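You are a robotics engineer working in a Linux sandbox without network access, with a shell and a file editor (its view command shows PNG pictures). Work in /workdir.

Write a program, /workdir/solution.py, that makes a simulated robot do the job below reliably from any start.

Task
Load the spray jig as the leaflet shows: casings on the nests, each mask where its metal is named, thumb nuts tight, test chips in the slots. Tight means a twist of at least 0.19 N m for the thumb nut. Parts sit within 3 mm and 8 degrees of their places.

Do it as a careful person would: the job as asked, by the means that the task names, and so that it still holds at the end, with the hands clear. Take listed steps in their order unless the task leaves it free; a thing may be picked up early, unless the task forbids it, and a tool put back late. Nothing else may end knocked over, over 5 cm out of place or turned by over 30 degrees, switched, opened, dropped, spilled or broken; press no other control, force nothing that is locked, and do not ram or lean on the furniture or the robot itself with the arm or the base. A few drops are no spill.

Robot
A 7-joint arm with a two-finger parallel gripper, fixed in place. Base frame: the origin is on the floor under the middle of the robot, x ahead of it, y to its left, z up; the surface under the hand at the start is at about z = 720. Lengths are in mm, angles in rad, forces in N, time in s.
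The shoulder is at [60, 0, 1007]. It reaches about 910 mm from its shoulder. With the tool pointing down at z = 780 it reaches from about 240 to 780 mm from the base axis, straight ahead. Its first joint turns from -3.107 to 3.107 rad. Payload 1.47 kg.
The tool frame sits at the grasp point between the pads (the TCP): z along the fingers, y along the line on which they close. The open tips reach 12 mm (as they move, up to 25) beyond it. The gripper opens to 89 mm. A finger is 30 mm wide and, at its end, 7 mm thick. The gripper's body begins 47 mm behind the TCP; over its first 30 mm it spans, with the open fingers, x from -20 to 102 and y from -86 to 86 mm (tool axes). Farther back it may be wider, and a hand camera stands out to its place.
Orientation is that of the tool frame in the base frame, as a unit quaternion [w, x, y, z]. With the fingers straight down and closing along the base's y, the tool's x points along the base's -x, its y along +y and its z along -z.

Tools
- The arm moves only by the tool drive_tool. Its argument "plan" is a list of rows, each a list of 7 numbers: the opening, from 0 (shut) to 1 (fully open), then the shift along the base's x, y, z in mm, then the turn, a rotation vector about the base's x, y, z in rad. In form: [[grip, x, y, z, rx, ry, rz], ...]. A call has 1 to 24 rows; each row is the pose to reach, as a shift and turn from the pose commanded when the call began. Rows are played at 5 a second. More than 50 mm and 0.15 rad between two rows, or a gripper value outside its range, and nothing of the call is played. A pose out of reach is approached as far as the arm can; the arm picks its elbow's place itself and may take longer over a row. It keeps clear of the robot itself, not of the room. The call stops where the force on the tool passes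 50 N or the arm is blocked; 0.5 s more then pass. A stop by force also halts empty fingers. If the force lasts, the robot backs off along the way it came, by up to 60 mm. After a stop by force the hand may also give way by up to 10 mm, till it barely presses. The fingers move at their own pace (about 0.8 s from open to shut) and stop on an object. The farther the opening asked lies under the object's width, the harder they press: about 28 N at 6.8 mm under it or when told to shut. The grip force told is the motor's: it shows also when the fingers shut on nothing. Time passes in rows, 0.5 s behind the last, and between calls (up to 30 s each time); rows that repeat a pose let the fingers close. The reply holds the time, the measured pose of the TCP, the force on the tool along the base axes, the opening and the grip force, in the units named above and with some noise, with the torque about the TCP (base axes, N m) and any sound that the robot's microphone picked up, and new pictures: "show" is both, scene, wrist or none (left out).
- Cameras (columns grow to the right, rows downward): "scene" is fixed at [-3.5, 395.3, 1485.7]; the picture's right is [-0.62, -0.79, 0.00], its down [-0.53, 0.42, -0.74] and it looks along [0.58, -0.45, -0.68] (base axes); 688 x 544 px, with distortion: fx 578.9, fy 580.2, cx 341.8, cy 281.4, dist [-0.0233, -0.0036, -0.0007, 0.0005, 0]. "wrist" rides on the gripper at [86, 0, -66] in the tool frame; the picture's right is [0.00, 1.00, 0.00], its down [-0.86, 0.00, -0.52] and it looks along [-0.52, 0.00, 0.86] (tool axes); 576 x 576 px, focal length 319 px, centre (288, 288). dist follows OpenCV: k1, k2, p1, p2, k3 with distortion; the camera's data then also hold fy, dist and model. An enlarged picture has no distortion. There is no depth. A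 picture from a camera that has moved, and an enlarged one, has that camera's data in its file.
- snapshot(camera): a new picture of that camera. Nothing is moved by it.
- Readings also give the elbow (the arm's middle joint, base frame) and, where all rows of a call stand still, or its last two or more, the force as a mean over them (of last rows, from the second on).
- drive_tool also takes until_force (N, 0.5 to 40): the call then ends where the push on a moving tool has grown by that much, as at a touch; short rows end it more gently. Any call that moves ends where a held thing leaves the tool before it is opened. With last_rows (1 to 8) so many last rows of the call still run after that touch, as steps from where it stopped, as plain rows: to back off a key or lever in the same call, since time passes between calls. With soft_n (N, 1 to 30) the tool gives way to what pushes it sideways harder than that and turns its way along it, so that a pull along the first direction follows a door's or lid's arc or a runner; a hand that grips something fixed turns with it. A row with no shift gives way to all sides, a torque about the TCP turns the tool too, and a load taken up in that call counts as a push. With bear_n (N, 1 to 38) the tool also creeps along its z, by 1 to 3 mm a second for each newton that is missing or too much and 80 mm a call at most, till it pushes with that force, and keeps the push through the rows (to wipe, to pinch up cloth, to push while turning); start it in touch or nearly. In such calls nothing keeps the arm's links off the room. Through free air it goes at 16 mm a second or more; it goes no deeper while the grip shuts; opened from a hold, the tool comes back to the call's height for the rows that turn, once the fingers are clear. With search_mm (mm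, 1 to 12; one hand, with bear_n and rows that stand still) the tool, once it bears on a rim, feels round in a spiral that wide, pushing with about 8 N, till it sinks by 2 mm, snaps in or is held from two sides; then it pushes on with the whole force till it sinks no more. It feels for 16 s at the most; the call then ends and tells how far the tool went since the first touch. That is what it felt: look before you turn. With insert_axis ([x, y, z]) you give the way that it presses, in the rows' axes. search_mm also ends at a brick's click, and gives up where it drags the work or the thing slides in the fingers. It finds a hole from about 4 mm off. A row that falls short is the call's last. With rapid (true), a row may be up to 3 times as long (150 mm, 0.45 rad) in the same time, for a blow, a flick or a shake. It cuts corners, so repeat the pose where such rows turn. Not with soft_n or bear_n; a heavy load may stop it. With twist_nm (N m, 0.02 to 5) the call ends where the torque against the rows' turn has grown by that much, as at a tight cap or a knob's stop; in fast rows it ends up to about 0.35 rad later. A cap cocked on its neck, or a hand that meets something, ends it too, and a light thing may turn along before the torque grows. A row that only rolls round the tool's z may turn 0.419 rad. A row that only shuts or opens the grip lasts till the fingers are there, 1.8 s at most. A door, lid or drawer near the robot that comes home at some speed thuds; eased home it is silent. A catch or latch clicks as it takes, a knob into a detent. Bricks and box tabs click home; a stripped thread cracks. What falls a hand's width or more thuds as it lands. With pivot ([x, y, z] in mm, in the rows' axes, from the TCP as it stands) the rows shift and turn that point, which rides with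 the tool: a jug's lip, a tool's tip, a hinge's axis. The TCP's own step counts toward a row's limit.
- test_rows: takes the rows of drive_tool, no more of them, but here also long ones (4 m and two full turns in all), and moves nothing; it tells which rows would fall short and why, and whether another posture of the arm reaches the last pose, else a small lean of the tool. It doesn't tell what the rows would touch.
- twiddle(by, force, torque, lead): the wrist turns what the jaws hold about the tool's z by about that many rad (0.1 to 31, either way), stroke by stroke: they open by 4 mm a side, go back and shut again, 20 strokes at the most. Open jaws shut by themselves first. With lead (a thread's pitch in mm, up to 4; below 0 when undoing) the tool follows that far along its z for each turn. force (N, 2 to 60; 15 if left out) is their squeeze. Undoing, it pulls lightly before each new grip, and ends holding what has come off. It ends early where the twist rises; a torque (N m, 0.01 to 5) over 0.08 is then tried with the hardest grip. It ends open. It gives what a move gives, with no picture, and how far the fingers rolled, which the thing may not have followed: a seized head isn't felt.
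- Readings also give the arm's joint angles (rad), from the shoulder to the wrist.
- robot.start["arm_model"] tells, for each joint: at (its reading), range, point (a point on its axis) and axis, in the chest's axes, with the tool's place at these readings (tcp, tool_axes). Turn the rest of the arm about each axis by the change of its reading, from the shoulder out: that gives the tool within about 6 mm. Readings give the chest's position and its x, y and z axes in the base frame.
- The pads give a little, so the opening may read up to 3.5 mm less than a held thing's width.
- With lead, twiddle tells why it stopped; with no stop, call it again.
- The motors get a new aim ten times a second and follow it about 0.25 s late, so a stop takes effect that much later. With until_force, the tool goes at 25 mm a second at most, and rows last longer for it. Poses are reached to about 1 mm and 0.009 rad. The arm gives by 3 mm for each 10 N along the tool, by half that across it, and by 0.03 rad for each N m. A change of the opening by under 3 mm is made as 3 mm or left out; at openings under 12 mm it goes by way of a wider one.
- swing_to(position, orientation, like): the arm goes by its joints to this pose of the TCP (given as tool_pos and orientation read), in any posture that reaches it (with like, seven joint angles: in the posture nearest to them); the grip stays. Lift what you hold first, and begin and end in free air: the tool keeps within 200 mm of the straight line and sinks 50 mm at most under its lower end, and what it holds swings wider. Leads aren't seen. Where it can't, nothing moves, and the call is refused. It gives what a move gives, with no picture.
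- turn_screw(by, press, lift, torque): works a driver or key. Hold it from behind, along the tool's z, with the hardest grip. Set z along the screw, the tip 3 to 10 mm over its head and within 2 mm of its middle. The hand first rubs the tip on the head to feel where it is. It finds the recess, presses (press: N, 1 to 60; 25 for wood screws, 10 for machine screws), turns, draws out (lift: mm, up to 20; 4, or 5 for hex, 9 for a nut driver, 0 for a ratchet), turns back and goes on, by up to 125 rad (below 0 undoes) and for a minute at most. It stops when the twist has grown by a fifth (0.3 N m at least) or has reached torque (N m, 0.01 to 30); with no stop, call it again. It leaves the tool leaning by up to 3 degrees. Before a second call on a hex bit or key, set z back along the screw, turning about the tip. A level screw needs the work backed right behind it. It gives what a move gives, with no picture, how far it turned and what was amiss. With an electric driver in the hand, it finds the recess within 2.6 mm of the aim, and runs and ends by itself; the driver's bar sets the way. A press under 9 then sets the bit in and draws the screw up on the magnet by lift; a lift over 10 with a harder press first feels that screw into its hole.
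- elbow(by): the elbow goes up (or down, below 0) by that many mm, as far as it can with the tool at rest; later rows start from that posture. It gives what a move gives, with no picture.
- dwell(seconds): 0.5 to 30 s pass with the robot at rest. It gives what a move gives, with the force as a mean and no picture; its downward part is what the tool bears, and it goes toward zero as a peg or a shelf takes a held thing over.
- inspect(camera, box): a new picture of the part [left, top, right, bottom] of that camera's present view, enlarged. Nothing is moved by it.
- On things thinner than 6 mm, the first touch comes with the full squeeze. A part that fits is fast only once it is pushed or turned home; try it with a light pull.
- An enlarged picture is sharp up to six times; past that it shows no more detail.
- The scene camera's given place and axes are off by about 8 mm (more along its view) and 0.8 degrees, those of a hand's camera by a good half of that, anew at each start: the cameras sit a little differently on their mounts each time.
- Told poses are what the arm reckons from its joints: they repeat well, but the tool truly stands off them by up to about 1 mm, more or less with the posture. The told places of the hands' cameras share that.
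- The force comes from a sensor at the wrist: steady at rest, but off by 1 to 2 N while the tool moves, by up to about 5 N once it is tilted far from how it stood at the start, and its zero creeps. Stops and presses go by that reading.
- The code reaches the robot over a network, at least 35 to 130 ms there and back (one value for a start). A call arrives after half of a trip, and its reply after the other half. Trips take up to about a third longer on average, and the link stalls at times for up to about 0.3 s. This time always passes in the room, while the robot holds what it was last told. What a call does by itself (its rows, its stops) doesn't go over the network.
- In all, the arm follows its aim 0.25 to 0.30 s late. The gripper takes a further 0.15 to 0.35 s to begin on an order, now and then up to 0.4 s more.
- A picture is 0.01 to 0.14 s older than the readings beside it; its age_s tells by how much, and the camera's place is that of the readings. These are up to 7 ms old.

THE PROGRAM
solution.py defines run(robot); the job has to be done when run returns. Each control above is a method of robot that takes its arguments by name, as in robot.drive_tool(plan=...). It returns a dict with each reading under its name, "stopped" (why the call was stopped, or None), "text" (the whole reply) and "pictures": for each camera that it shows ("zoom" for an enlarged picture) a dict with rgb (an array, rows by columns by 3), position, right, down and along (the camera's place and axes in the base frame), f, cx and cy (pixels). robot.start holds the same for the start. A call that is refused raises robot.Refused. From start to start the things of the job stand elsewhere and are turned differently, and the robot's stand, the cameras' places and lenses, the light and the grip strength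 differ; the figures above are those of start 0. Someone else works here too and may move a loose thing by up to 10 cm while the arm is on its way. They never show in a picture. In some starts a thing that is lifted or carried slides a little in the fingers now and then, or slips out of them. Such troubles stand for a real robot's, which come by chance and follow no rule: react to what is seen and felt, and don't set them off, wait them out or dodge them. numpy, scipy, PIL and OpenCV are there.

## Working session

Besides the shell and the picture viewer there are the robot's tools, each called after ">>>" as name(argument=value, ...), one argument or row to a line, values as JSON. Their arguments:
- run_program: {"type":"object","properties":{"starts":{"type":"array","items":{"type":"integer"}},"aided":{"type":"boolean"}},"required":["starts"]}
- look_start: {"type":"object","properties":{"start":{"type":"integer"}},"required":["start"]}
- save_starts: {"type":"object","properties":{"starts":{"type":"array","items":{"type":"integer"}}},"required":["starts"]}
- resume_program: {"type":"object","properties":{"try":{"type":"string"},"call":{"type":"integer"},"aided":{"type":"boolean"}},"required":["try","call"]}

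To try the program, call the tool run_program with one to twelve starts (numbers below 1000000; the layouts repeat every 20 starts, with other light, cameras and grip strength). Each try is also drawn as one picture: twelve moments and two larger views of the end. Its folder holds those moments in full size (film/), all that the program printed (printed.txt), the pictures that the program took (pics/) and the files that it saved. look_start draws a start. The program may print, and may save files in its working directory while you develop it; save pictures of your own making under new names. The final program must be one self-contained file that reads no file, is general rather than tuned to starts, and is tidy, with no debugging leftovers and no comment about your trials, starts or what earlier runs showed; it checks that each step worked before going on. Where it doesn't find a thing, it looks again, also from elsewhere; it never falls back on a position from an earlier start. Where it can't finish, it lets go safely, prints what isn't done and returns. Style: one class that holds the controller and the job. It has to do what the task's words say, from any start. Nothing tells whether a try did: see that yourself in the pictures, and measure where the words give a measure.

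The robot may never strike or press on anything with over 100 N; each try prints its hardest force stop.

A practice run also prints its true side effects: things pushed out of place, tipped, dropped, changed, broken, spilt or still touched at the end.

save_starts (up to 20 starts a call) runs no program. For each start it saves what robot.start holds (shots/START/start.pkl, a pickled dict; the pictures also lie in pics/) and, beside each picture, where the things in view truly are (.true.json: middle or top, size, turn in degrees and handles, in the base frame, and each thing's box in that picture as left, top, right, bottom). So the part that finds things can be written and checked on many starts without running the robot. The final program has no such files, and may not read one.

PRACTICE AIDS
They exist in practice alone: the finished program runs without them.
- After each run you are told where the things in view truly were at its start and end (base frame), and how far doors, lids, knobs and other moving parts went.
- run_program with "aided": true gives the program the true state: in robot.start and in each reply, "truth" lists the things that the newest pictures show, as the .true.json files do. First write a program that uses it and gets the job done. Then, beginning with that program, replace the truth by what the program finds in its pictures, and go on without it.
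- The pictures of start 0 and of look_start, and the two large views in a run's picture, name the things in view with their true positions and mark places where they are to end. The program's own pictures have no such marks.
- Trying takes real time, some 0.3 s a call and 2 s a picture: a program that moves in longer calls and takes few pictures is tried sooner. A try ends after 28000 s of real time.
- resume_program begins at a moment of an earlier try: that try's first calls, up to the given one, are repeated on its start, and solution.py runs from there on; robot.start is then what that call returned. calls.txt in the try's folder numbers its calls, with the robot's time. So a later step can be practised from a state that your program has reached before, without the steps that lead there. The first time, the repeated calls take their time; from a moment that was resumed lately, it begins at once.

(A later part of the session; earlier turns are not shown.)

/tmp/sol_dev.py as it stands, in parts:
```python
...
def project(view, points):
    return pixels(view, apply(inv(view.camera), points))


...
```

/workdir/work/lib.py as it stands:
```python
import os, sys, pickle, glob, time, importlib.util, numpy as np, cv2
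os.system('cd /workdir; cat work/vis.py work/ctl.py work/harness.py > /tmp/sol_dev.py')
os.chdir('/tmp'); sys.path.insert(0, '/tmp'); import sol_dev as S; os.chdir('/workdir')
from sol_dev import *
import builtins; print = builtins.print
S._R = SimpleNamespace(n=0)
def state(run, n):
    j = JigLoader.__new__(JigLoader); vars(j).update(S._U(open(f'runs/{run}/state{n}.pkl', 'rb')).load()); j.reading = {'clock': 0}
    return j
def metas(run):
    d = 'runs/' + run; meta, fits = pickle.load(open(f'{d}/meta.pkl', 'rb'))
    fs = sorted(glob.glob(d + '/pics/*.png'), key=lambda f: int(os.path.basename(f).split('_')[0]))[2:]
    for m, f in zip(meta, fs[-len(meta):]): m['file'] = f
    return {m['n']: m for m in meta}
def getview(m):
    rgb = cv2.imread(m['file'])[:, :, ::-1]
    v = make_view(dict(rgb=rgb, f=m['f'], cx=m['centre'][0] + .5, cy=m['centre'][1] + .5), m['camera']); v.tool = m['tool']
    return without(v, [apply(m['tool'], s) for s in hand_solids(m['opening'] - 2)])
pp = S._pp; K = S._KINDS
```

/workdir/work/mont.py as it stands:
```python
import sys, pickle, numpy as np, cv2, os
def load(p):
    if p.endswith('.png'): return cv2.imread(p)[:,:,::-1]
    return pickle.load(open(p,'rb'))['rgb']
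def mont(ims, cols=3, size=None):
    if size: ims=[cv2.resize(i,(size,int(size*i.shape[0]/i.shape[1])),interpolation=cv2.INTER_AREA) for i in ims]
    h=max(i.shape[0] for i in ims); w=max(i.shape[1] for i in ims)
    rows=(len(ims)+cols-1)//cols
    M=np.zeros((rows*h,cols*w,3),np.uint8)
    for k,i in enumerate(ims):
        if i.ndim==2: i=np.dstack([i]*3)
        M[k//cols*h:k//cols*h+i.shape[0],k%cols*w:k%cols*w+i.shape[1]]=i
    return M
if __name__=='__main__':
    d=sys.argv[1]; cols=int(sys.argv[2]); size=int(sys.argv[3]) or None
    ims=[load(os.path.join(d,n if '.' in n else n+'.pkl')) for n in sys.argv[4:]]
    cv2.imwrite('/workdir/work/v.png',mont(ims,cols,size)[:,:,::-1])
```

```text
truly, at the end (base frame, mm): white casing middle [658.0, -190.0, 750.0], turned -90.0 degrees; white casing middle [658.0, -20.0, 750.0], turned -90.0 degrees; white casing middle [658.0, -105.0, 750.0], turned -89.0 degrees; white casing middle [602.0, -190.0, 750.0], turned 90.0 degrees; white casing middle [602.0, -20.0, 750.0], turned 90.0 degrees; white casing middle [602.0, -105.0, 750.0], turned 90.0 degrees; brass spray mask middle [665.0, -402.0, 739.0], turned -88.0 degrees; copper spray mask middle [587.0, -5.0, 753.0], turned -107.0 degrees; test chip middle [510.0, 280.0, 751.0], turned -90.0 degrees; test chip middle [510.0, 230.0, 751.0], turned -90.0 degrees; thumb nut middle [540.0, -315.0, 736.0], turned -90.0 degrees; thumb nut middle [540.0, -377.0, 736.0], turned -90.0 degrees; thumb nut middle [540.0, -439.0, 736.0], turned -90.0 degrees; spray jig middle [625.0, -105.0, 747.0], turned -90.0 degrees; spray jig board middle [625.0, -95.0, 733.0], turned -90.0 degrees; leaflet middle [920.0, -92.0, 853.0], turned -86.0 degrees
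Trying again: forced drop
Trying again: a casing is off its place
Trying again: no casing is in sight
Trying again: no casing is in sight
Trying again: no casing is in sight
Trying again: no casing is in sight
Trying again: no casing is in sight
Trying again: no casing is in sight
Trying again: the casing had to be pushed clear to be gripped
Trying again: no casing is in sight
Trying again: no casing is in sight
Trying again: no casing is in sight
Trying again: no casing is in sight
Trying again: no casing is in sight
Trying again: no casing is in sight
Trying again: no casing is in sight
Trying again: no casing is in sight
Trying again: no casing is in sight
Trying again: no casing is in sight
Trying again: no casing is in sight
Trying again: no casing is in sight
Trying again: no casing is in sight
Trying again: no casing is in sight
Giving up: no casing is in sight
Not done: copper mask, steel mask, casing, brass mask

start 104: the program ran to its end; ended at 5300 s after 1811 calls; force stops 0; side effects: none; picture: runs/025_start104/film.png
truly, at the start (base frame, mm): white casing middle [725.0, 290.0, 735.0], turned -82.0 degrees; white casing middle [725.0, 220.0, 735.0], turned -100.0 degrees; white casing middle [655.0, 290.0, 735.0], turned -87.0 degrees; white casing middle [655.0, 220.0, 735.0], turned 82.0 degrees; white casing middle [585.0, 290.0, 735.0], turned 95.0 degrees; white casing middle [585.0, 220.0, 735.0], turned 86.0 degrees; brass spray mask middle [665.0, -402.0, 739.0], turned -88.0 degrees; steel spray mask middle [665.0, -487.0, 739.0], turned -92.0 degrees; copper spray mask middle [665.0, -317.0, 739.0], turned -89.0 degrees; test chip middle [510.0, 280.0, 751.0], turned -90.0 degrees; test chip middle [510.0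, 230.0, 751.0], turned -90.0 degrees; thumb nut middle [540.0, -315.0, 736.0], turned -90.0 degrees; thumb nut middle [540.0, -377.0, 736.0], turned -90.0 degrees; thumb nut middle [540.0, -439.0, 736.0], turned -90.0 degrees
truly, at the end (base frame, mm): white casing middle [658.0, -190.0, 750.0], turned -90.0 degrees; white casing middle [658.0, -20.0, 750.0], turned -89.0 degrees; white casing middle [658.0, -105.0, 750.0], turned -90.0 degrees; white casing middle [602.0, -105.0, 750.0], turned 90.0 degrees; white casing middle [602.0, -20.0, 750.0], turned 90.0 degrees; white casing middle [603.0, -190.0, 750.0], turned 90.0 degrees; brass spray mask middle [665.0, -402.0, 739.0], turned -88.0 degrees; steel spray mask middle [665.0, -487.0, 739.0], turned -92.0 degrees; copper spray mask middle [657.0, -199.0, 758.0], turned -104.0 degrees; test chip middle [510.0, 280.0, 751.0], turned -90.0 degrees; test chip middle [510.0, 230.0, 751.0], turned -90.0 degrees; thumb nut middle [540.0, -315.0, 736.0], turned -90.0 degrees; thumb nut middle [540.0, -377.0, 736.0], turned -90.0 degrees; thumb nut middle [540.0, -439.0, 736.0], turned -90.0 degrees; spray jig middle [625.0, -105.0, 747.0], turned -90.0 degrees; spray jig board middle [625.0, -95.0, 733.0], turned -90.0 degrees
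Trying again: the casing is not as it was
Trying again: forced drop
Trying again: a casing is off its place
Trying again: the arm fell short of a pose
Trying again: no casing is in sight
Trying again: no casing is in sight
Trying again: no casing is in sight
Trying again: no casing is in sight
Trying again: no casing is in sight
Trying again: no casing is in sight
Trying again: no casing is in sight
Trying again: the arm fell short of a pose
Trying again: no casing is in sight
Trying again: no casing is in sight
Trying again: the arm fell short of a pose
Trying again: the arm fell short of a pose
Trying again: no casing is in sight
Trying again: the arm fell short of a pose
Trying again: the arm fell short of a pose
Trying again: no casing is in sight
Trying again: no casing is in sight
Trying again: no casing is in sight
Trying again: no casing is in sight
Giving up: no casing is in sight
Not done: casing, copper mask, steel mask, brass mask

start 105: the program ran to its end; ended at 2881 s after 2283 calls; force stops 0; side effects: none; picture: runs/025_start105/film.png
truly, at the start (base frame, mm): white casing middle [725.0, 290.0, 735.0], turned -82.0 degrees; white casing middle [725.0, 220.0, 735.0], turned -100.0 degrees; white casing middle [655.0, 290.0, 735.0], turned -87.0 degrees; white casing middle [655.0, 220.0, 735.0], turned 82.0 degrees; white casing middle [585.0, 290.0, 735.0], turned 95.0 degrees; white casing middle [585.0, 220.0, 735.0], turned 86.0 degrees; brass spray mask middle [665.0, -402.0, 739.0], turned -88.0 degrees; steel spray mask middle [665.0, -487.0, 739.0], turned -92.0 degrees; copper spray mask middle [665.0, -317.0, 739.0], turned -89.0 degrees; test chip middle [510.0, 280.0, 751.0], turned -90.0 degrees;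 test chip middle [510.0, 230.0, 751.0], turned -90.0 degrees; thumb nut middle [540.0, -315.0, 736.0], turned -90.0 degrees; thumb nut middle [540.0, -377.0, 736.0], turned -90.0 degrees; thumb nut middle [540.0, -439.0, 736.0], turned -90.0 degrees; spray jig middle [625.0, -105.0, 747.0], turned -90.0 degrees; spray jig board middle [625.0, -95.0, 733.0], turned -90.0 degrees
truly, at the end (base frame, mm): white casing middle [725.0, 290.0, 735.0], turned -82.0 degrees; white casing middle [725.0, 220.0, 735.0], turned -100.0 degrees; white casing middle [655.0, 290.0, 735.0], turned -87.0 degrees; white casing middle [605.0, -191.0, 750.0], turned 90.0 degrees; white casing middle [585.0, 290.0, 735.0], turned 95.0 degrees; white casing middle [509.0, -193.0, 735.0], turned 89.0 degrees; brass spray mask middle [665.0, -402.0, 739.0], turned -88.0 degrees; steel spray mask middle [665.0, -487.0, 739.0], turned -92.0 degrees; copper spray mask middle [665.0, -317.0, 739.0], turned -89.0 degrees; test chip middle [511.0, 280.0, 751.0], turned -90.0 degrees; test chip middle [511.0, 230.0, 751.0], turned -90.0 degrees; thumb nut middle [540.0, -315.0, 736.0], turned -90.0 degrees; thumb nut middle [540.0, -377.0, 736.0], turned -90.0 degrees; thumb nut middle [540.0, -439.0, 736.0], turned -90.0 degrees; spray jig middle [628.0, -106.0, 747.0], turned -90.0 degrees; spray jig board middle [626.0, -95.0, 733.0], turned -90.0 degrees
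Trying again: forced drop
Trying again: forced drop
Trying again: the casing does not go into its place
Trying again: the casing does not go into its place
Trying again: the casing does not go into its place
Trying again: the casing does not go into its place
Trying again: the casing does not go into its place
Trying again: the casing does not go into its place
Trying again: the casing does not go into its place
Trying again: the casing does not go into its place
Trying again: the casing does not go into its place
Trying again: the casing does not go into its place
Trying again: the casing does not go into its place
Trying again: the casing does not go into its place
Trying again: the casing does not go into its place
Trying again: the casing does not go into its place
Trying again: the casing does not go into its place
Trying again: the casing does not go into its place
Trying again: the casing does not go into its place
Trying again: the casing does not go into its place
Trying again: the casing does not go into its place
Trying again: the casing does not go into its place
Trying again: the casing does not go into its place
Giving up: the casing does not go into its place
Not done: casing, casing, casing, casing, casing

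start 106: the program ran to its end; ended at 1159 s after 781 calls; force stops 0; side effects: none; picture: runs/025_start106/film.png
truly, at the start (base frame, mm): white casing middle [725.0, 290.0, 735.0], turned -82.0 degrees; white casing middle [725.0, 220.0, 735.0], turned -100.0 degrees; white casing middle [655.0, 290.0, 735.0], turned -87.0 degrees; white casing middle [655.0, 220.0, 735.0], turned 82.0 degrees; white casing middle [585.0, 290.0, 735.0], turned 95.0 degrees; white casing middle [585.0, 220.0, 735.0], turned 86.0 degrees; brass spray mask middle [665.0, -402.0, 739.0], turned -88.0 degrees; steel spray mask middle [665.0, -487.0, 739.0], turned -92.0 degrees; copper spray mask middle [665.0, -317.0, 739.0], turned -89.0 degrees; test chip middle [510.0, 280.0, 751.0], turned -90.0 degrees; test chip middle [510.0, 230.0, 751.0], turned -90.0 degrees; thumb nut middle [540.0, -315.0, 736.0], turned -90.0 degrees; thumb nut middle [540.0, -377.0, 736.0], turned -90.0 degrees; thumb nut middle [540.0, -439.0, 736.0], turned -90.0 degrees; spray jig middle [625.0, -105.0, 747.0], turned -90.0 degrees; spray jig board middle [625.0, -95.0, 733.0], turned -90.0 degrees
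truly, at the end (base frame, mm): white casing middle [725.0, 290.0, 735.0], turned -82.0 degrees; white casing middle [725.0, 220.0, 735.0], turned -100.0 degrees; white casing middle [655.0, 290.0, 735.0], turned -87.0 degrees; white casing middle [655.0, 220.0, 735.0], turned 82.0 degrees; white casing middle [585.0, 290.0, 735.0], turned 95.0 degrees; white casing middle [585.0, 220.0, 735.0], turned 86.0 degrees; brass spray mask middle [630.0, -20.0, 749.0], turned -90.0 degrees; steel spray mask middle [630.0, -105.0, 749.0], turned -90.0 degrees; copper spray mask middle [631.0, -190.0, 749.0], turned -90.0 degrees; test chip middle [510.0, 280.0, 751.0], turned -90.0 degrees; test chip middle [510.0, 230.0, 751.0], turned -90.0 degrees; thumb nut middle [630.0, -190.0, 774.0], turned 96.0 degrees; thumb nut middle [630.0, -20.0, 774.0], turned 8.0 degrees; thumb nut middle [630.0, -105.0, 774.0], turned -157.0 degrees; spray jig middle [625.0, -105.0, 747.0], turned -90.0 degrees; spray jig board middle [625.0, -95.0, 733.0], turned -90.0 degrees
Trying again: the steel mask does not sit right
Trying again: forced drop
Trying again: the thumb nut had to be pushed clear to be gripped
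Trying again: the thumb nut was set down to be gripped anew
Trying again: forced drop
Trying again: the thumb nut slipped out of the fingers
Trying again: the thumb nut does not go into its place
Trying again: the thumb nut does not go into its place
Trying again: forced drop
Trying again: a thumb nut is off its place
solution.py:1475: UserWarning: Gimbal lock detected. Setting third angle to zero since it is not possible to uniquely determine all angles.
  msg = after(self, a, r, _FITS[n:], before)
Trying again: the thumb nut was set down to be gripped anew
Trying again: the thumb nut was set down to be gripped anew
The jig is loaded.

start 107: the program ran to its end; ended at 1775 s after 1046 calls; force stops 0; side effects: none; picture: runs/025_start107/film.png
truly, at the start (base frame, mm): white casing middle [725.0, 290.0, 735.0], turned -82.0 degrees; white casing middle [725.0, 220.0, 735.0], turned -100.0 degrees; white casing middle [655.0, 290.0, 735.0], turned -87.0 degrees; white casing middle [655.0, 220.0, 735.0], turned 82.0 degrees; white casing middle [585.0, 290.0, 735.0], turned 95.0 degrees; white casing middle [585.0, 220.0, 735.0], turned 86.0 degrees; brass spray mask middle [665.0, -402.0, 739.0], turned -88.0 degrees; steel spray mask middle [665.0, -487.0, 739.0], turned -92.0 degrees; copper spray mask middle [665.0, -317.0, 739.0], turned -89.0 degrees; test chip middle [510.0, 280.0, 751.0], turned -90.0 degrees; test chip middle [510.0, 230.0, 751.0], turned -90.0 degrees; thumb nut middle [540.0, -315.0, 736.0], turned -90.0 degrees; thumb nut middle [540.0, -377.0, 736.0], turned -90.0 degrees; thumb nut middle [540.0, -439.0, 736.0], turned -90.0 degrees; spray jig middle [625.0, -105.0, 747.0], turned -90.0 degrees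; spray jig board middle [625.0, -95.0, 733.0], turned -90.0 degrees
truly, at the end (base frame, mm): white casing middle [725.0, 290.0, 735.0], turned -82.0 degrees; white casing middle [725.0, 220.0, 735.0], turned -100.0 degrees; white casing middle [655.0, 290.0, 735.0], turned -87.0 degrees; white casing middle [415.0, -75.0, 727.0], turned 83.0 degrees; white casing middle [585.0, 290.0, 735.0], turned 95.0 degrees; white casing middle [585.0, 220.0, 735.0], turned 86.0 degrees; brass spray mask middle [665.0, -402.0, 739.0], turned -88.0 degrees; steel spray mask middle [665.0, -487.0, 739.0], turned -92.0 degrees; copper spray mask middle [665.0, -317.0, 739.0], turned -89.0 degrees; test chip middle [510.0, 280.0, 751.0], turned -90.0 degrees; test chip middle [510.0, 230.0, 751.0], turned -90.0 degrees; thumb nut middle [540.0, -315.0, 736.0], turned -90.0 degrees; thumb nut middle [540.0, -377.0, 736.0], turned -90.0 degrees; thumb nut middle [540.0, -439.0, 736.0], turned -90.0 degrees; spray jig middle [626.0, -105.0, 747.0], turned -90.0 degrees; spray jig board middle [625.0, -95.0, 733.0], turned -90.0 degrees
Trying again: forced drop
Trying again: the casing was set down to be gripped anew
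Trying again: the casing had to be pushed clear to be gripped
Trying again: the casing does not go into its place
Trying again: the casing is not as it was
Trying again: the casing had to be pushed clear to be gripped
Trying again: the casing had to be pushed clear to be gripped
Trying again: the casing does not go into its place
Trying again: the casing had to be pushed clear to be gripped
Trying again: the casing does not go into its place
Trying again: the casing does not go into its place
Trying again: the casing does not go into its place
Trying again: the casing does not go into its place
Trying again: the casing does not go into its place
Trying again: the casing had to be pushed clear to be gripped
Trying again: the casing had to be pushed clear to be gripped
Trying again: the casing had to be pushed clear to be gripped
Trying again: the casing had to be pushed clear to be gripped
Trying again: the casing had to be pushed clear to be gripped
Trying again: the casing had to be pushed clear to be gripped
Trying again: the casing had to be pushed clear to be gripped
Trying again: the casing had to be pushed clear to be gripped
Trying again: the casing had to be pushed clear to be gripped
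Giving up: the casing had to be pushed clear to be gripped
Not done: casing, casing, casing, casing, casing, casing

start 108: the program ran to its end; ended at 1285 s after 580 calls; force stops 0; side effects: none; picture: runs/025_start108/film.png
truly, at the start (base frame, mm): white casing middle [725.0, 290.0, 735.0], turned -82.0 degrees; white casing middle [725.0, 220.0, 735.0], turned -100.0 degrees; white casing middle [655.0, 290.0, 735.0], turned -87.0 degrees; white casing middle [655.0, 220.0, 735.0], turned 82.0 degrees; white casing middle [585.0, 290.0, 735.0], turned 95.0 degrees; white casing middle [585.0, 220.0, 735.0], turned 86.0 degrees; brass spray mask middle [665.0, -402.0, 739.0], turned -88.0 degrees; steel spray mask middle [665.0, -487.0, 739.0], turned -92.0 degrees; copper spray mask middle [665.0, -317.0, 739.0], turned -89.0 degrees; test chip middle [510.0, 280.0, 751.0], turned -90.0 degrees; test chip middle [510.0, 230.0, 751.0], turned -90.0 degrees; thumb nut middle [540.0, -315.0, 736.0], turned -90.0 degrees; thumb nut middle [540.0, -377.0, 736.0], turned -90.0 degrees; thumb nut middle [540.0, -439.0, 736.0], turned -90.0 degrees; spray jig middle [625.0, -105.0, 747.0], turned -90.0 degrees; spray jig board middle [625.0, -95.0, 733.0], turned -90.0 degrees
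truly, at the end (base frame, mm): white casing middle [725.0, 290.0, 735.0], turned -82.0 degrees; white casing middle [725.0, 220.0, 735.0], turned -100.0 degrees; white casing middle [655.0, 290.0, 735.0], turned -87.0 degrees; white casing middle [398.0, -239.0, 727.0], turned 74.0 degrees; white casing middle [585.0, 290.0, 735.0], turned 95.0 degrees; white casing middle [602.0, -190.0, 750.0], turned 90.0 degrees; brass spray mask middle [665.0, -402.0, 739.0], turned -88.0 degrees; steel spray mask middle [665.0, -487.0, 739.0], turned -92.0 degrees; copper spray mask middle [665.0, -317.0, 739.0], turned -89.0 degrees; test chip middle [510.0, 280.0, 751.0], turned -90.0 degrees; test chip middle [510.0, 230.0, 751.0], turned -90.0 degrees; thumb nut middle [540.0, -315.0, 736.0], turned -90.0 degrees; thumb nut middle [540.0, -377.0, 736.0], turned -90.0 degrees; thumb nut middle [540.0, -439.0, 736.0], turned -90.0 degrees; spray jig middle [625.0, -105.0, 747.0], turned -90.0 degrees; spray jig board middle [625.0, -95.0, 733.0], turned -90.0 degrees
Trying again: forced drop
Trying again: the casing does not go into its place
Trying again: the casing does not go into its place
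Trying again: the casing is not as it was
Trying again: the casing had to be pushed clear to be gripped
Trying again: the casing had to be pushed clear to be gripped
Trying again: the casing had to be pushed clear to be gripped
Trying again: the casing had to be pushed clear to be gripped
Trying again: the casing had to be pushed clear to be gripped
Trying again: the casing had to be pushed clear to be gripped
Trying again: the casing had to be pushed clear to be gripped
Trying again: the casing had to be pushed clear to be gripped
Trying again: the casing had to be pushed clear to be gripped
Trying again: the casing had to be pushed clear to be gripped
Trying again: the casing had to be pushed clear to be gripped
Trying again: the casing had to be pushed clear to be gripped
Trying again: the casing had to be pushed clear to be gripped
Trying again: the casing had to be pushed clear to be gripped
Trying again: the casing had to be pushed clear to be gripped
Trying again: the casing had to be pushed clear to be gripped
Trying again: the casing had to be pushed clear to be gripped
Trying again: the casing had to be pushed clear to be gripped
Trying again: the casing had to be pushed clear to be gripped
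Giving up: the casing had to be pushed clear to be gripped
Not done: casing, casing, casing, casing, casing

start 109: the program ran to its end; ended at 2443 s after 1878 calls; force stops 0; side effects: none; picture: runs/025_start109/film.png
truly, at the start (base frame, mm): white casing middle [725.0, 290.0, 735.0], turned -82.0 degrees; white casing middle [725.0, 220.0, 735.0], turned -100.0 degrees; white casing middle [655.0, 290.0, 735.0], turned -87.0 degrees; white casing middle [655.0, 220.0, 735.0], turned 82.0 degrees; white casing middle [585.0, 290.0, 735.0], turned 95.0 degrees; white casing middle [585.0, 220.0, 735.0], turned 86.0 degrees; brass spray mask middle [665.0, -402.0, 739.0], turned -88.0 degrees; steel spray mask middle [665.0, -487.0, 739.0], turned -92.0 degrees; copper spray mask middle [665.0, -317.0, 739.0], turned -89.0 degrees; test chip middle [510.0, 280.0, 751.0], turned -90.0 degrees; test chip middle [510.0, 230.0, 751.0], turned -90.0 degrees; thumb nut middle [540.0, -315.0, 736.0], turned -90.0 degrees; thumb nut middle [540.0, -377.0, 736.0], turned -90.0 degrees; thumb nut middle [540.0, -439.0, 736.0], turned -90.0 degrees; spray jig middle [625.0, -105.0, 747.0], turned -90.0 degrees; spray jig board middle [625.0, -95.0, 733.0], turned -90.0 degrees
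truly, at the end (base frame, mm): white casing middle [725.0, 290.0, 735.0], turned -82.0 degrees; white casing middle [725.0, 220.0, 735.0], turned -100.0 degrees; white casing middle [655.0, 290.0, 735.0], turned -87.0 degrees; white casing middle [604.0, -21.0, 750.0], turned 91.0 degrees; white casing middle [585.0, 290.0, 735.0], turned 95.0 degrees; white casing middle [511.0, -107.0, 735.0], turned 119.0 degrees; brass spray mask middle [665.0, -402.0, 739.0], turned -88.0 degrees; steel spray mask middle [665.0, -487.0, 739.0], turned -92.0 degrees; copper spray mask middle [665.0, -317.0, 739.0], turned -89.0 degrees; test chip middle [510.0, 280.0, 751.0], turned -90.0 degrees; test chip middle [510.0, 230.0, 751.0], turned -90.0 degrees; thumb nut middle [540.0, -315.0, 736.0], turned -90.0 degrees; thumb nut middle [540.0, -377.0, 736.0], turned -90.0 degrees; thumb nut middle [540.0, -439.0, 736.0], turned -90.0 degrees; spray jig middle [627.0, -105.0, 747.0], turned -90.0 degrees; spray jig board middle [626.0, -95.0, 733.0], turned -90.0 degrees
Trying again: forced drop
Trying again: forced drop
Trying again: the casing had to be pushed clear to be gripped
Trying again: the casing does not go into its place
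Trying again: the casing does not go into its place
Trying again: the casing does not go into its place
Trying again: the casing had to be pushed clear to be gripped
Trying again: the casing had to be pushed clear to be gripped
Trying again: the casing does not go into its place
Trying again: the casing does not go into its place
Trying again: the casing does not go into its place
Trying again: the casing does not go into its place
Trying again: the casing does not go into its place
Trying again: the casing does not go into its place
Trying again: the casing does not go into its place
Trying again: the casing does not go into its place
Trying again: the casing does not go into its place
Trying again: the casing had to be pushed clear to be gripped
Trying again: the casing had to be pushed clear to be gripped
Trying again: the casing does not go into its place
Trying again: the casing does not go into its place
Trying again: the casing does not go into its place
Trying again: the casing does not go into its place
Giving up: the casing does not go into its place
Not done: casing, casing, casing, casing, casing

start 110: the program ran to its end; ended at 2658 s after 2065 calls; force stops 0; side effects: none; picture: runs/025_start110/film.png
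truly, at the start (base frame, mm): white casing middle [725.0, 290.0, 735.0], turned -82.0 degrees; white casing middle [725.0, 220.0, 735.0], turned -100.0 degrees; white casing middle [655.0, 290.0, 735.0], turned -87.0 degrees; white casing middle [655.0, 220.0, 735.0], turned 82.0 degrees; white casing middle [585.0, 290.0, 735.0], turned 95.0 degrees; white casing middle [585.0, 220.0, 735.0], turned 86.0 degrees; brass spray mask middle [665.0, -402.0, 739.0], turned -88.0 degrees; steel spray mask middle [665.0, -487.0, 739.0], turned -92.0 degrees; copper spray mask middle [665.0, -317.0, 739.0], turned -89.0 degrees; test chip middle [510.0, 280.0, 751.0], turned -90.0 degrees; test chip middle [510.0, 230.0, 751.0], turned -90.0 degrees; thumb nut middle [540.0, -315.0, 736.0], turned -90.0 degrees; thumb nut middle [540.0, -377.0, 736.0], turned -90.0 degrees; thumb nut middle [540.0, -439.0, 736.0], turned -90.0 degrees; spray jig middle [625.0, -105.0, 747.0], turned -90.0 degrees; spray jig board middle [625.0, -95.0, 733.0], turned -90.0 degrees
truly, at the end (base frame, mm): white casing middle [725.0, 290.0, 735.0], turned -82.0 degrees; white casing middle [725.0, 220.0, 735.0], turned -100.0 degrees; white casing middle [655.0, 290.0, 735.0], turned -87.0 degrees; white casing middle [508.0, -107.0, 735.0], turned 61.0 degrees; white casing middle [585.0, 290.0, 735.0], turned 95.0 degrees; white casing middle [585.0, 220.0, 735.0], turned 86.0 degrees; brass spray mask middle [665.0, -402.0, 739.0], turned -88.0 degrees; steel spray mask middle [665.0, -487.0, 739.0], turned -92.0 degrees; copper spray mask middle [665.0, -317.0, 739.0], turned -89.0 degrees; test chip middle [510.0, 280.0, 751.0], turned -90.0 degrees; test chip middle [510.0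, 230.0, 751.0], turned -90.0 degrees; thumb nut middle [540.0, -315.0, 736.0], turned -90.0 degrees; thumb nut middle [540.0, -377.0, 736.0], turned -90.0 degrees; thumb nut middle [540.0, -439.0, 736.0], turned -90.0 degrees; spray jig middle [627.0, -105.0, 747.0], turned -90.0 degrees; spray jig board middle [626.0, -95.0, 733.0], turned -90.0 degrees
Trying again: forced drop
Trying again: the casing has shifted in the fingers
Trying again: the casing does not go into its place
Trying again: the casing does not go into its place
Trying again: the casing does not go into its place
Trying again: the casing does not go into its place
Trying again: the casing does not go into its place
Trying again: the casing slipped out of the fingers
Trying again: the casing does not go into its place
Trying again: the casing does not go into its place
Trying again: the casing does not go into its place
Trying again: the casing does not go into its place
Trying again: the casing does not go into its place
Trying again: the casing does not go into its place
Trying again: the casing does not go into its place
Trying again: the casing does not go into its place
Trying again: the casing does not go into its place
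Trying again: the casing does not go into its place
Trying again: the casing does not go into its place
Trying again: the casing does not go into its place
Trying again: the casing does not go into its place
Trying again: the casing slipped out of the fingers
Trying again: the casing does not go into its place
Giving up: the casing does not go into its place
Not done: casing, casing, casing, casing, casing, casing

start 111: the program ran to its end; ended at 3091 s after 2338 calls; force stops 0; side effects: none; picture: runs/025_start111/film.png
truly, at the start (base frame, mm): white casing middle [725.0, 290.0, 735.0], turned -82.0 degrees; white casing middle [725.0, 220.0, 735.0], turned -100.0 degrees; white casing middle [655.0, 290.0, 735.0], turned -87.0 degrees; white casing middle [655.0, 220.0, 735.0], turned 82.0 degrees; white casing middle [585.0, 290.0, 735.0], turned 95.0 degrees; white casing middle [585.0, 220.0, 735.0], turned 86.0 degrees; brass spray mask middle [665.0, -402.0, 739.0], turned -88.0 degrees; steel spray mask middle [665.0, -487.0, 739.0], turned -92.0 degrees; copper spray mask middle [665.0, -317.0, 739.0], turned -89.0 degrees; test chip middle [510.0, 280.0, 751.0], turned -90.0 degrees; test chip middle [510.0, 230.0, 751.0], turned -90.0 degrees; thumb nut middle [540.0, -315.0, 736.0], turned -90.0 degrees; thumb nut middle [540.0, -377.0, 736.0], turned -90.0 degrees; thumb nut middle [540.0, -439.0, 736.0], turned -90.0 degrees; spray jig middle [625.0, -105.0, 747.0], turned -90.0 degrees; spray jig board middle [625.0, -95.0, 733.0], turned -90.0 degrees
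truly, at the end (base frame, mm): white casing middle [725.0, 290.0, 735.0], turned -82.0 degrees; white casing middle [725.0, 220.0, 735.0], turned -100.0 degrees; white casing middle [655.0, 290.0, 735.0], turned -87.0 degrees; white casing middle [512.0, -107.0, 735.0], turned 119.0 degrees; white casing middle [585.0, 290.0, 735.0], turned 95.0 degrees; white casing middle [585.0, 220.0, 735.0], turned 86.0 degrees; brass spray mask middle [665.0, -402.0, 739.0], turned -88.0 degrees; steel spray mask middle [665.0, -487.0, 739.0], turned -92.0 degrees; copper spray mask middle [665.0, -317.0, 739.0], turned -89.0 degrees; test chip middle [511.0, 280.0, 751.0], turned -90.0 degrees; test chip middle [511.0, 230.0, 751.0], turned -90.0 degrees; thumb nut middle [540.0, -315.0, 736.0], turned -90.0 degrees; thumb nut middle [540.0, -377.0, 736.0], turned -90.0 degrees; thumb nut middle [540.0, -439.0, 736.0], turned -90.0 degrees; spray jig middle [628.0, -105.0, 747.0], turned -90.0 degrees; spray jig board middle [626.0, -95.0, 733.0], turned -90.0 degrees
Trying again: forced drop
Trying again: the casing does not go into its place
Trying again: the casing does not go into its place
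Trying again: the casing does not go into its place
Trying again: the casing does not go into its place
Trying again: the casing does not go into its place
Trying again: the casing does not go into its place
Trying again: the casing does not go into its place
Trying again: the casing does not go into its place
Trying again: the casing does not go into its place
Trying again: the casing does not go into its place
Trying again: the casing does not go into its place
Trying again: the casing had to be pushed clear to be gripped
Trying again: the casing does not go into its place
Trying again: the casing does not go into its place
Trying again: the casing does not go into its place
Trying again: the casing does not go into its place
Trying again: the casing does not go into its place
Trying again: the casing does not go into its place
Trying again: the casing does not go into its place
Trying again: the casing does not go into its place
Trying again: the casing does not go into its place
Trying again: the casing does not go into its place
Giving up: the casing does not go into its place
Not done: casing, casing, casing, casing, casing, casing
```

```bash
cd /workdir; for s in 101 105 110 111 108; do echo == $s; grep -n "FORCED\|plan \|identify\|set_aside\|search_near" runs/025_start$s/log.txt | head -12 | cut -c1-190; done
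```

```text
== 101
8:50/29 plan casing [655.4 221.  734.2   0.    0.  171.1] -> [ 602.6 -103.5  748.7    0.     0.   179.3] w 30.1 [-5.5  1.8 -2. ] in [-3.9 -4.3 19.6] head/lean [(0.37, -0.0), (0.51, -0.0)]
11:FORCED casing [ 601.3 -186.7  783.3    0.5   -1.2  138. ]
15:93/50 identify casing [ 601. -187.  737.] None [0.68 0.68 0.68 0.68 0.68 0.68 0.68 0.56]
16:93/50 search_near casing False False
19:147/64 identify casing [586. 221. 737.] [584.3 221.2 735.   -1.3  -1.  175. ] [1. 1. 1. 1. 1. 1. 1. 1.]
21:147/64 search_near casing True (array([584.4, 221.2, 734.2,  -0. ,  -0. , 175.1]), False)
23:165/71 identify casing [ 482. -430.  737.] None [0.66 0.66 0.65 0.64 0.64 0.63 0.62 0.6 ]
24:165/71 search_near casing False False
26:181/77 identify casing [ 633. -242.  737.] [ 580.2 -186.   749.3  -30.    16.5  116.3] [0.79 0.7  0.69 0.69 0.69 0.69 0.52 0.5 ]
28:181/77 search_near casing True (array([ 580.2, -186. ,  749.3,  -30. ,   16.5,  116.3]), False)
33:189/79 plan casing [ 580.2 -186.   749.3  -30.    16.5  116.3] -> [ 602.5 -104.1  748.5    0.     0.   179.2] w 35.5 [ 0.3  4.8 -2. ] in [14.8 -2.1 16.4] head/lean [(0.01, 0.08), (1.03, -
42:218/102 plan casing [584.4 221.2 734.2  -0.   -0.  175.1] -> [602.6 -19.2 748.5   0.    0.  179.5] w 30.1 [-5.5  1.8 -2. ] in [-3.9 -4.3 19.6] head/lean [(0.44, -0.0), (0.51, 0.0)]
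== 105
8:50/29 plan casing [655.1 220.4 735.2   0.    0.  172.1] -> [602.5 -20.1 749.7   0.    0.  179.9] w 30.1 [-5.5  1.8 -2. ] in [-3.9 -4.3 19.6] head/lean [(0.39, -0.0), (0.52, -0.0)]
11:FORCED casing [671.  -40.  784.6  -1.    1.4 136.4]
15:91/50 identify casing [671. -40. 738.] [671.  -40.7 752.2  -1.6 -25.4 134.9] [0.98 0.98 0.98 0.98 0.98 0.98 0.98 0.98]
17:91/50 search_near casing True (array([671. , -40.7, 752.2,  -1.6, -25.4, 134.9]), False)
21:97/52 plan casing [671.  -40.7 752.2  -1.6 -25.4 134.9] -> [ 602.4 -190.   749.6    0.     0.   179.9] w 32 [-8.5  0.  -2. ] in [-7.9 -0.  18.8] head/lean [(-0.8, -0.24), (-0.0, 0.2)]
30:123/71 plan casing [584.9 220.5 735.2   0.    0.  176. ] -> [ 602.7  -19.8  749.8    0.     0.  -180. ] w 30.1 [-5.5  1.8 -2. ] in [-3.9 -4.3 19.6] head/lean [(0.45, -0.0), (0.52, -0.0)]
33:FORCED casing [661.6  -4.6 790.2  -8.   13.9 173.2]
37:159/92 identify casing [662.  -5. 738.] [716.  -14.3 739.4   1.4  -0.4   3. ] [0.81 0.81 0.81 0.81 0.81 0.81 0.81 0.81]
39:159/92 search_near casing True (array([716. , -14.3, 739.4,   1.4,  -0.4,   3. ]), False)
44:166/94 plan casing [716.  -14.3 739.4   1.4  -0.4   3. ] -> [ 658.8 -190.5  749.8    0.     0.    -0. ] w 32 [-8.5  0.  -2. ] in [ 8.5  0.  18.5] head/lean [(0.05, -0.0), (-0.0, -0.01)]
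90:244/173 set_aside [ 506.3 -190.   735.9    0.     0.1  -30. ]
92:258/182 identify casing [ 506. -190.  738.] [ 508.3 -189.5  740.7  -11.6   -5.2  -22.5] [0.87 0.87 0.87 0.86 0.86 0.86 0.86 0.86]
== 110
7:91/35 identify casing [587. 218. 738.] [584.7 219.7 735.7   0.8   1.6 175.9] [1.   1.   1.   1.   0.99 0.99 0.99 0.99]
9:91/35 search_near casing True (array([584.8, 219.7, 735.6,   0. ,   0. , 175.9]), False)
12:91/35 plan casing [655.2 219.8 735.6   0.    0.  172. ] -> [ 602.4 -105.2  750.1    0.     0.   179.8] w 30.1 [-5.5  1.8 -2. ] in [-3.9 -4.3 19.6] head/lean [(0.38, -0.0), (0.52, -0.0)]
15:FORCED casing [ 601.3 -188.1  784.5    0.5   -0.5  138.6]
19:132/56 identify casing [ 601. -188.  738.] [ 549.8 -184.3  739.1    0.8   -1.6   63. ] [0.94 0.94 0.88 0.88 0.85 0.85 0.85 0.85]
21:132/56 search_near casing True (array([ 549.8, -184.3,  739.1,    0.8,   -1.6,   63. ]), False)
25:139/58 plan casing [ 549.8 -184.3  739.1    0.8   -1.6   63. ] -> [ 657.9 -190.1  749.9    0.     0.    -0.2] w 35.5 [ 0.3 -4.8 -2. ] in [-14.6  -2.1  19.3] head/lean [(0.05, 0.56), (-1.0
61:195/112 set_aside [ 505.8 -191.1  740.2   -0.2    0.    29.9]
63:210/121 identify casing [ 506. -191.  738.] [ 505.6 -191.6  740.5    4.6    0.3   30.1] [0.86 0.86 0.86 0.86 0.85 0.85 0.85 0.85]
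65:210/121 search_near casing True (array([ 505.6, -191.6,  740.5,    4.6,    0.3,   30.1]), False)
69:218/123 plan casing [ 505.6 -191.6  740.5    4.6    0.3   30.1] -> [ 658.2 -105.6  750.     0.     0.    -0.1] w 30.1 [-5.5 -1.8 -2. ] in [ 3.8 -4.3 18.5] head/lean [(0.0, -0.08), (-0.53,
124:335/217 set_aside [ 506.  -107.6  733.3    0.1    0.1   30.2]
== 111
8:52/29 plan casing [653.9 220.1 735.1   0.    0.  172.1] -> [601.9 -20.  749.6   0.    0.  179.9] w 30.1 [-5.5  1.8 -2. ] in [-3.9 -4.3 19.6] head/lean [(0.39, -0.0), (0.52, -0.0)]
11:FORCED casing [670.7 -40.  785.3  -0.5   1.4 137. ]
15:95/50 identify casing [671. -40. 738.] [730.6 -41.  739.3  -5.   -0.4  32.1] [0.91 0.91 0.91 0.91 0.91 0.91 0.91 0.9 ]
17:95/50 search_near casing True (array([730.6, -41. , 739.3,  -5. ,  -0.4,  32.1]), False)
21:102/52 plan casing [730.6 -41.  739.3  -5.   -0.4  32.1] -> [ 658.  -189.8  749.6    0.     0.     0.1] w 30.1 [-5.5 -1.8 -2. ] in [ 3.9 -4.3 18.7] head/lean [(0.04, 0.08), (-0.52, 0.03)]
76:226/151 set_aside [ 507.8 -190.3  732.4   -0.2   -0.2   -0.4]
78:241/160 identify casing [ 508. -190.  738.] [ 511.6 -193.   740.6    1.2   -1.3   -2.6] [0.91 0.91 0.91 0.91 0.91 0.91 0.91 0.91]
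80:241/160 search_near casing True (array([ 511.6, -193. ,  740.6,    1.2,   -1.3,   -2.6]), False)
84:249/162 plan casing [ 511.6 -193.   740.6    1.2   -1.3   -2.6] -> [ 657.7 -190.1  749.3    0.     0.    -0. ] w 30.1 [-5.5 -1.8 -2. ] in [ 3.8 -4.3 17.6] head/lean [(-0.57, -0.0), (-0.52
140:369/258 set_aside [ 507.6 -191.   732.2   -0.2   -0.    -0.1]
142:385/267 identify casing [ 508. -191.  738.] [ 511.4 -193.8  740.5    0.9   -2.4   -1.9] [0.9 0.9 0.9 0.9 0.9 0.9 0.9 0.9]
144:385/267 search_near casing True (array([ 511.4, -193.8,  740.5,    0.9,   -2.4,   -1.9]), False)
== 108
8:50/29 plan casing [653.8 220.2 735.2   0.    0.  172.5] -> [ 601.8  -19.8  749.7    0.     0.  -179.9] w 30.1 [-5.5  1.8 -2. ] in [-3.9 -4.3 19.6] head/lean [(0.39, -0.0), (0.53, -0.0)]
11:FORCED casing [ 601.1 -187.3  784.5    0.9   -1.   138.6]
15:93/50 identify casing [ 601. -187.  738.] [ 550.  -191.3  739.3    0.6   -2.6   58.8] [0.94 0.93 0.93 0.93 0.93 0.93 0.93 0.93]
17:93/50 search_near casing True (array([ 550. , -191.3,  739.3,    0.6,   -2.6,   58.8]), False)
21:100/52 plan casing [ 550.  -191.3  739.3    0.6   -2.6   58.8] -> [ 657.7 -189.6  749.6    0.     0.     0.1] w 30.1 [-5.5 -1.8 -2. ] in [-1.7 -4.3 25.8] head/lean [(0.5, 0.32), (-0.52, 0
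70:172/128 set_aside [ 506.6 -189.8  738.5    0.     0.     0. ]
72:186/137 identify casing [ 507. -190.  738.] [ 506.8 -189.7  739.8   -1.1   -1.4    0.1] [0.96 0.96 0.96 0.96 0.96 0.96 0.95 0.95]
74:186/137 search_near casing True (array([ 506.8, -189.7,  739.8,   -1.1,   -1.4,    0.1]), False)
78:192/139 plan casing [ 506.8 -189.7  739.8   -1.1   -1.4    0.1] -> [ 658.2 -189.6  749.7    0.     0.     0.2] w 30.1 [-5.5 -1.8 -2. ] in [ 3.8 -4.3 18.5] head/lean [(-0.52, -0.0), (-0.52
134:309/235 set_aside [ 506.9 -190.5  733.1    0.2    0.2   -0.2]
136:324/244 identify casing [ 507. -191.  738.] [ 510.3 -193.   739.9    0.2   -4.3   -2.1] [0.93 0.92 0.92 0.92 0.91 0.91 0.91 0.91]
138:324/244 search_near casing True (array([ 510.3, -193. ,  739.9,    0.2,   -4.3,   -2.1]), False)
```

```bash
cd /workdir && cat > work/crop.py <<'E'
from lib import *
from mont import mont
# usage: crop.py cols run:n:x,y,z:half ...
ims=[]; cache={}
for a in sys.argv[2:]:
    run,ns,p,h=a.split(':'); M=cache.setdefault(run,metas(run)); p=np.array(eval(p),float)
    for n in ns.split(','):
        n=max(k for k in M if k<=int(n)); v=getview(M[n]); u,w=project(v,p); r=float(h)*v.f/norm(p-v.camera[:3,3]); s=192/r
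        im=cv2.imread(M[n]['file'])[:,:,::-1]
        im=cv2.warpAffine(im,np.array([[s,0,192-s*u],[0,s,192-s*w]]),(384,384),flags=cv2.INTER_CUBIC).copy(); cv2.putText(im,f'{run[-3:]}/{n}',(5,20),0,0.6,(255,255,0),2); ims.append(im)
cv2.imwrite('/workdir/work/v.png',mont(ims,int(sys.argv[1]),384)[:,:,::-1])
E
cd work && python3 crop.py 4 025_start105:88,90,92,97:716,-14,736:35 025_start110:52,54,56,61:550,-184,736:35 025_start101:46,48,50,77:580,-186,749:45
```

```text
(no output)
```

View /workdir/work/v.png

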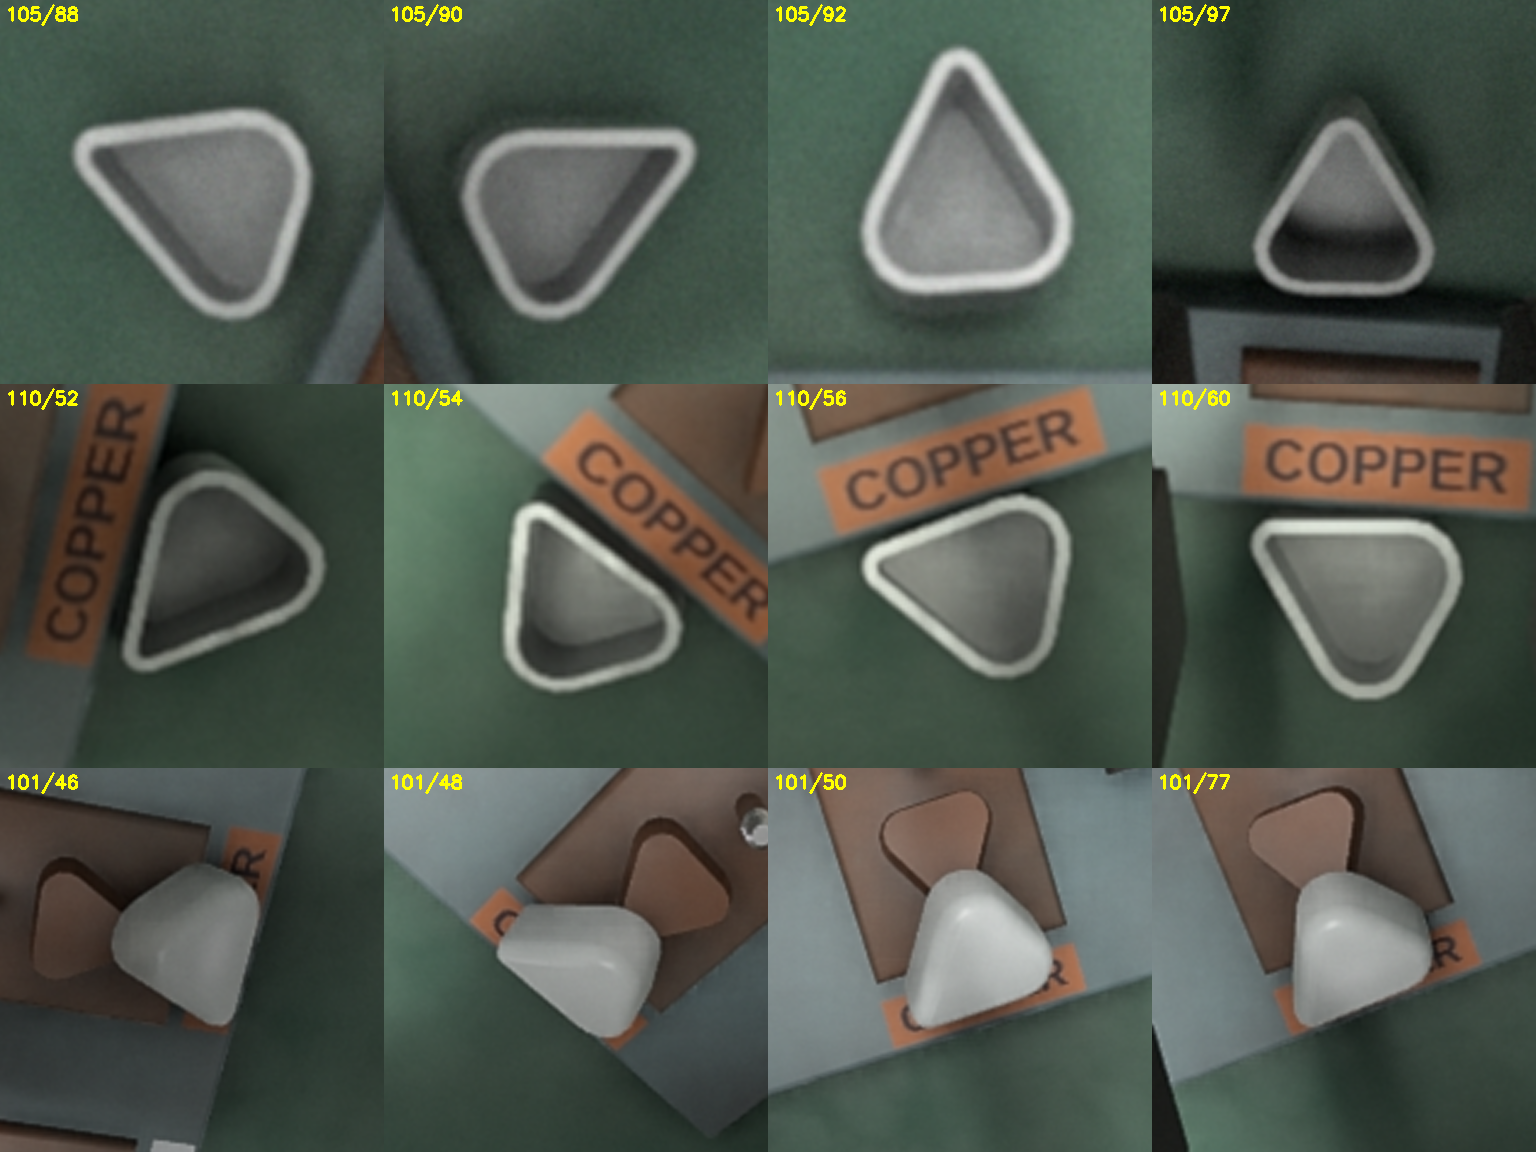

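```bash
cd /workdir && echo == 100; grep "FORCED\|plan \|identify\|SHORT\|Trying\|lower_in" runs/025_start100/log.txt | sed -n '7,44p' | cut -c1-235 | sed 's/clock.*//; s/test chip/chip/; s/head.lean//'; grep SHORT runs/025_start104/log.txt | head -3 | cut -c1-150
```

```text
== 100
160/100 plan chip [510.2 229.1 749.6   0.    0.   89.9] -> [ 629.8 -242.7  759.     0.     0.    -0.3] w 24 [ 0.  0. 12.] in [ 0.  -0.  28.9]  [(-0.0, -0.0), (-1.58, -0.0)]
FORCED chip [570.8 -64.5 788.8  -3.9  -0.   71. ]
## Trying again: forced drop
194/120 identify chip [571. -65. 737.] [ 542.3  -44.1  734.5  -72.9    0.9 -106.9] [0.99 0.99 0.99 0.99 0.99 0.99 0.99 0.99]
201/122 plan chip [ 542.3  -44.1  734.5  -72.9    0.9 -106.9] -> [631.3  32.  759.1   0.    0.  179.7] w 24 [ 0.  0. 12.] in [-11.5  -0.   28.4]  [(-0.3, -0.0), (-1.58, 1.27)]
## Trying again: the fingers did not close on the chip
227/139 identify chip [542. -44. 737.] [ 539.9  -43.5  730.7  -89.4    1.2 -109.2] [0.99 0.99 0.99 0.99 0.99 0.99 0.99 0.99]
233/141 plan chip [ 539.9  -43.5  730.7  -89.4    1.2 -109.2] -> [ 630.  -242.8  759.   180.     0.   179.8] w 24 [  0.   0. -12.] in [-7.5 -0.  36. ]  [(-0.33, 1.2), (-1.57, -0.38)]
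FORCED chip [ 588.3   14.1  787.5 -152.9    0.6 -100.7]
## Trying again: forced drop
272/162 identify chip [588.  14. 737.] [ 553.9   23.3  737.7 -106.7  -15.    49.7] [0.99 0.99 0.99 0.99 0.99 0.99 0.99 0.99]
279/164 plan chip [ 553.9   23.3  737.7 -106.7  -15.    49.7] -> [ 629.9 -242.8  759.2  180.     0.    -0.3] w 24 [  0.   0. -12.] in [-0.2 -0.  30.5]  [(-0.7, -0.39), (-1.58, 0.88)]
FORCED chip [ 624.2 -108.2  792.2 -139.5    0.1   58. ]
## Trying again: forced drop
313/185 identify chip [ 624. -108.  737.] [ 638.3 -124.9  764.4  101.4  -15.7   47.4] [0.86 0.86 0.85 0.51 0.43 0.38 0.19 0.14]
319/187 plan chip [ 638.3 -124.9  764.4  101.4  -15.7   47.4] -> [ 630.  -242.6  759.3  180.     0.    -0.2] w 24 [  0.   0. -12.] in [-8.1 -0.  39.2]  [(-0.74, 0.98), (-1.57, -0.33)]
342/202 lower_in False [-0.06 -0.8  12.77] [0.7, -0.5, -0.2]
348/208 lower_in False [ 0.06  0.14 14.16] [-0.7, -0.1, 1.1]
352/214 lower_in False [-0.16 -0.13 14.87] [-0.2, -0.2, 0.8]
358/220 lower_in False [ 0.03 -0.25 13.27] [-0.9, 0.1, 0.5]
366/227 lower_in True [ 0.76 -0.31  0.42] [-0.3, -3.5, 6.3]
369/229 drive SHORT [ 0.27  3.45 -5.    0.09  0.72  0.33] [-0.073, 1.014, -0.848, 1.152, 0.953, 1.548, 0.675] [-0.3, -0.3, 0.3] 
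## Trying again: the chip does not sit right
386/242 plan chip [510.5 279.4 749.6   0.    0.   89.7] -> [631.5  31.  759.4   0.    0.  179.7] w 24 [ 0.  0. 12.] in [ 0.   0.  28.9]  [(-0.01, -0.0), (1.56, -0.0)]
FORCED chip [ 563.6 -196.3  789.4   -9.5    0.1   77.7]
## Trying again: forced drop
422/262 identify chip [ 564. -196.  737.] [ 539.7 -196.4  730.4  -91.4    2.    81.3] [0.99 0.99 0.99 0.99 0.99 0.99 0.99 0.99]
429/264 plan chip [ 539.5 -196.4  728.6  -90.     0.    81.3] -> [631.4  31.5 759.    0.    0.  179.7] w 24 [ 0.  0. 12.] in [-3.6 -0.  34.5]  [(-0.15, 0.8), (1.57, -0.77)]
454/277 drive SHORT [-17.99 -32.99  -0.03   7.94   1.83  24.04] [0.574, 1.375, -0.162, 0.494, 2.669, -1.381, 1.806] [-0.6, -0.3, 0.1] 
455/278 drive SHORT [-17.89 -32.99   0.07   7.94   1.83  24.04] [0.574, 1.374, -0.161, 0.494, 2.669, -1.379, 1.805] [-0.6, -0.2, 0.0] 
## Trying again: the arm fell short of a pose
463/281 drive SHORT [   4.62   13.      1.26   50.06   22.2  -123.57] [0.084, 1.433, 1.166, 0.511, 1.979, -1.532, -0.293] [-0.6, 0.0, -0.2] 
464/282 drive SHORT [   2.32   12.5     0.86   48.13   22.87 -121.17] [0.106, 1.457, 1.218, 0.459, 1.918, -1.566, -0.358] [-0.5, -0.1, -0.2] 
## Trying again: the arm fell short of a pose
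467/284 drive SHORT [  21.45   10.64   -0.19   46.88   37.06 -151.38] [0.11, 1.473, 1.26, 0.452, 1.869, -1.581, -0.3] [-0.3, 0.2, -0.3] 
468/285 drive SHORT [  19.05    9.64   -0.19   47.73   35.83 -154.42] [0.119, 1.475, 1.253, 0.436, 1.874, -1.592, -0.257] [-0.5, 0.4, 0.0] 
## Trying again: the arm fell short of a pose
471/287 drive SHORT [  17.55    9.64    0.8    48.8    35.29 -156.45] [0.052, 1.496, 1.419, 0.56, 1.723, -1.627, -0.143] [-0.5, 0.0, -0.2] 
696/322 drive SHORT [  6.39   6.39   0.72  -0.    -0.   -18.24] [-3.061, -1.354, 1.546, 1.546, 1.356, 1.6, -1.522] [-0.5, 0.1, 0.2] clock: 696.1 | too
697/323 drive SHORT [  5.59   5.69   0.82  -0.11  -0.02 -11.7 ] [-3.063, -1.351, 1.548, 1.546, 1.351, 1.597, -1.635] [-0.6, -0.3, 0.3] clock: 697.1 | 
2713/971 drive SHORT [  3.84   4.14   0.82   0.02  -0.11 -13.24] [-3.061, -1.344, 1.553, 1.555, 1.346, 1.592, -1.614] [-1.3, 1.1, 0.0] clock: 2713.4 |
```

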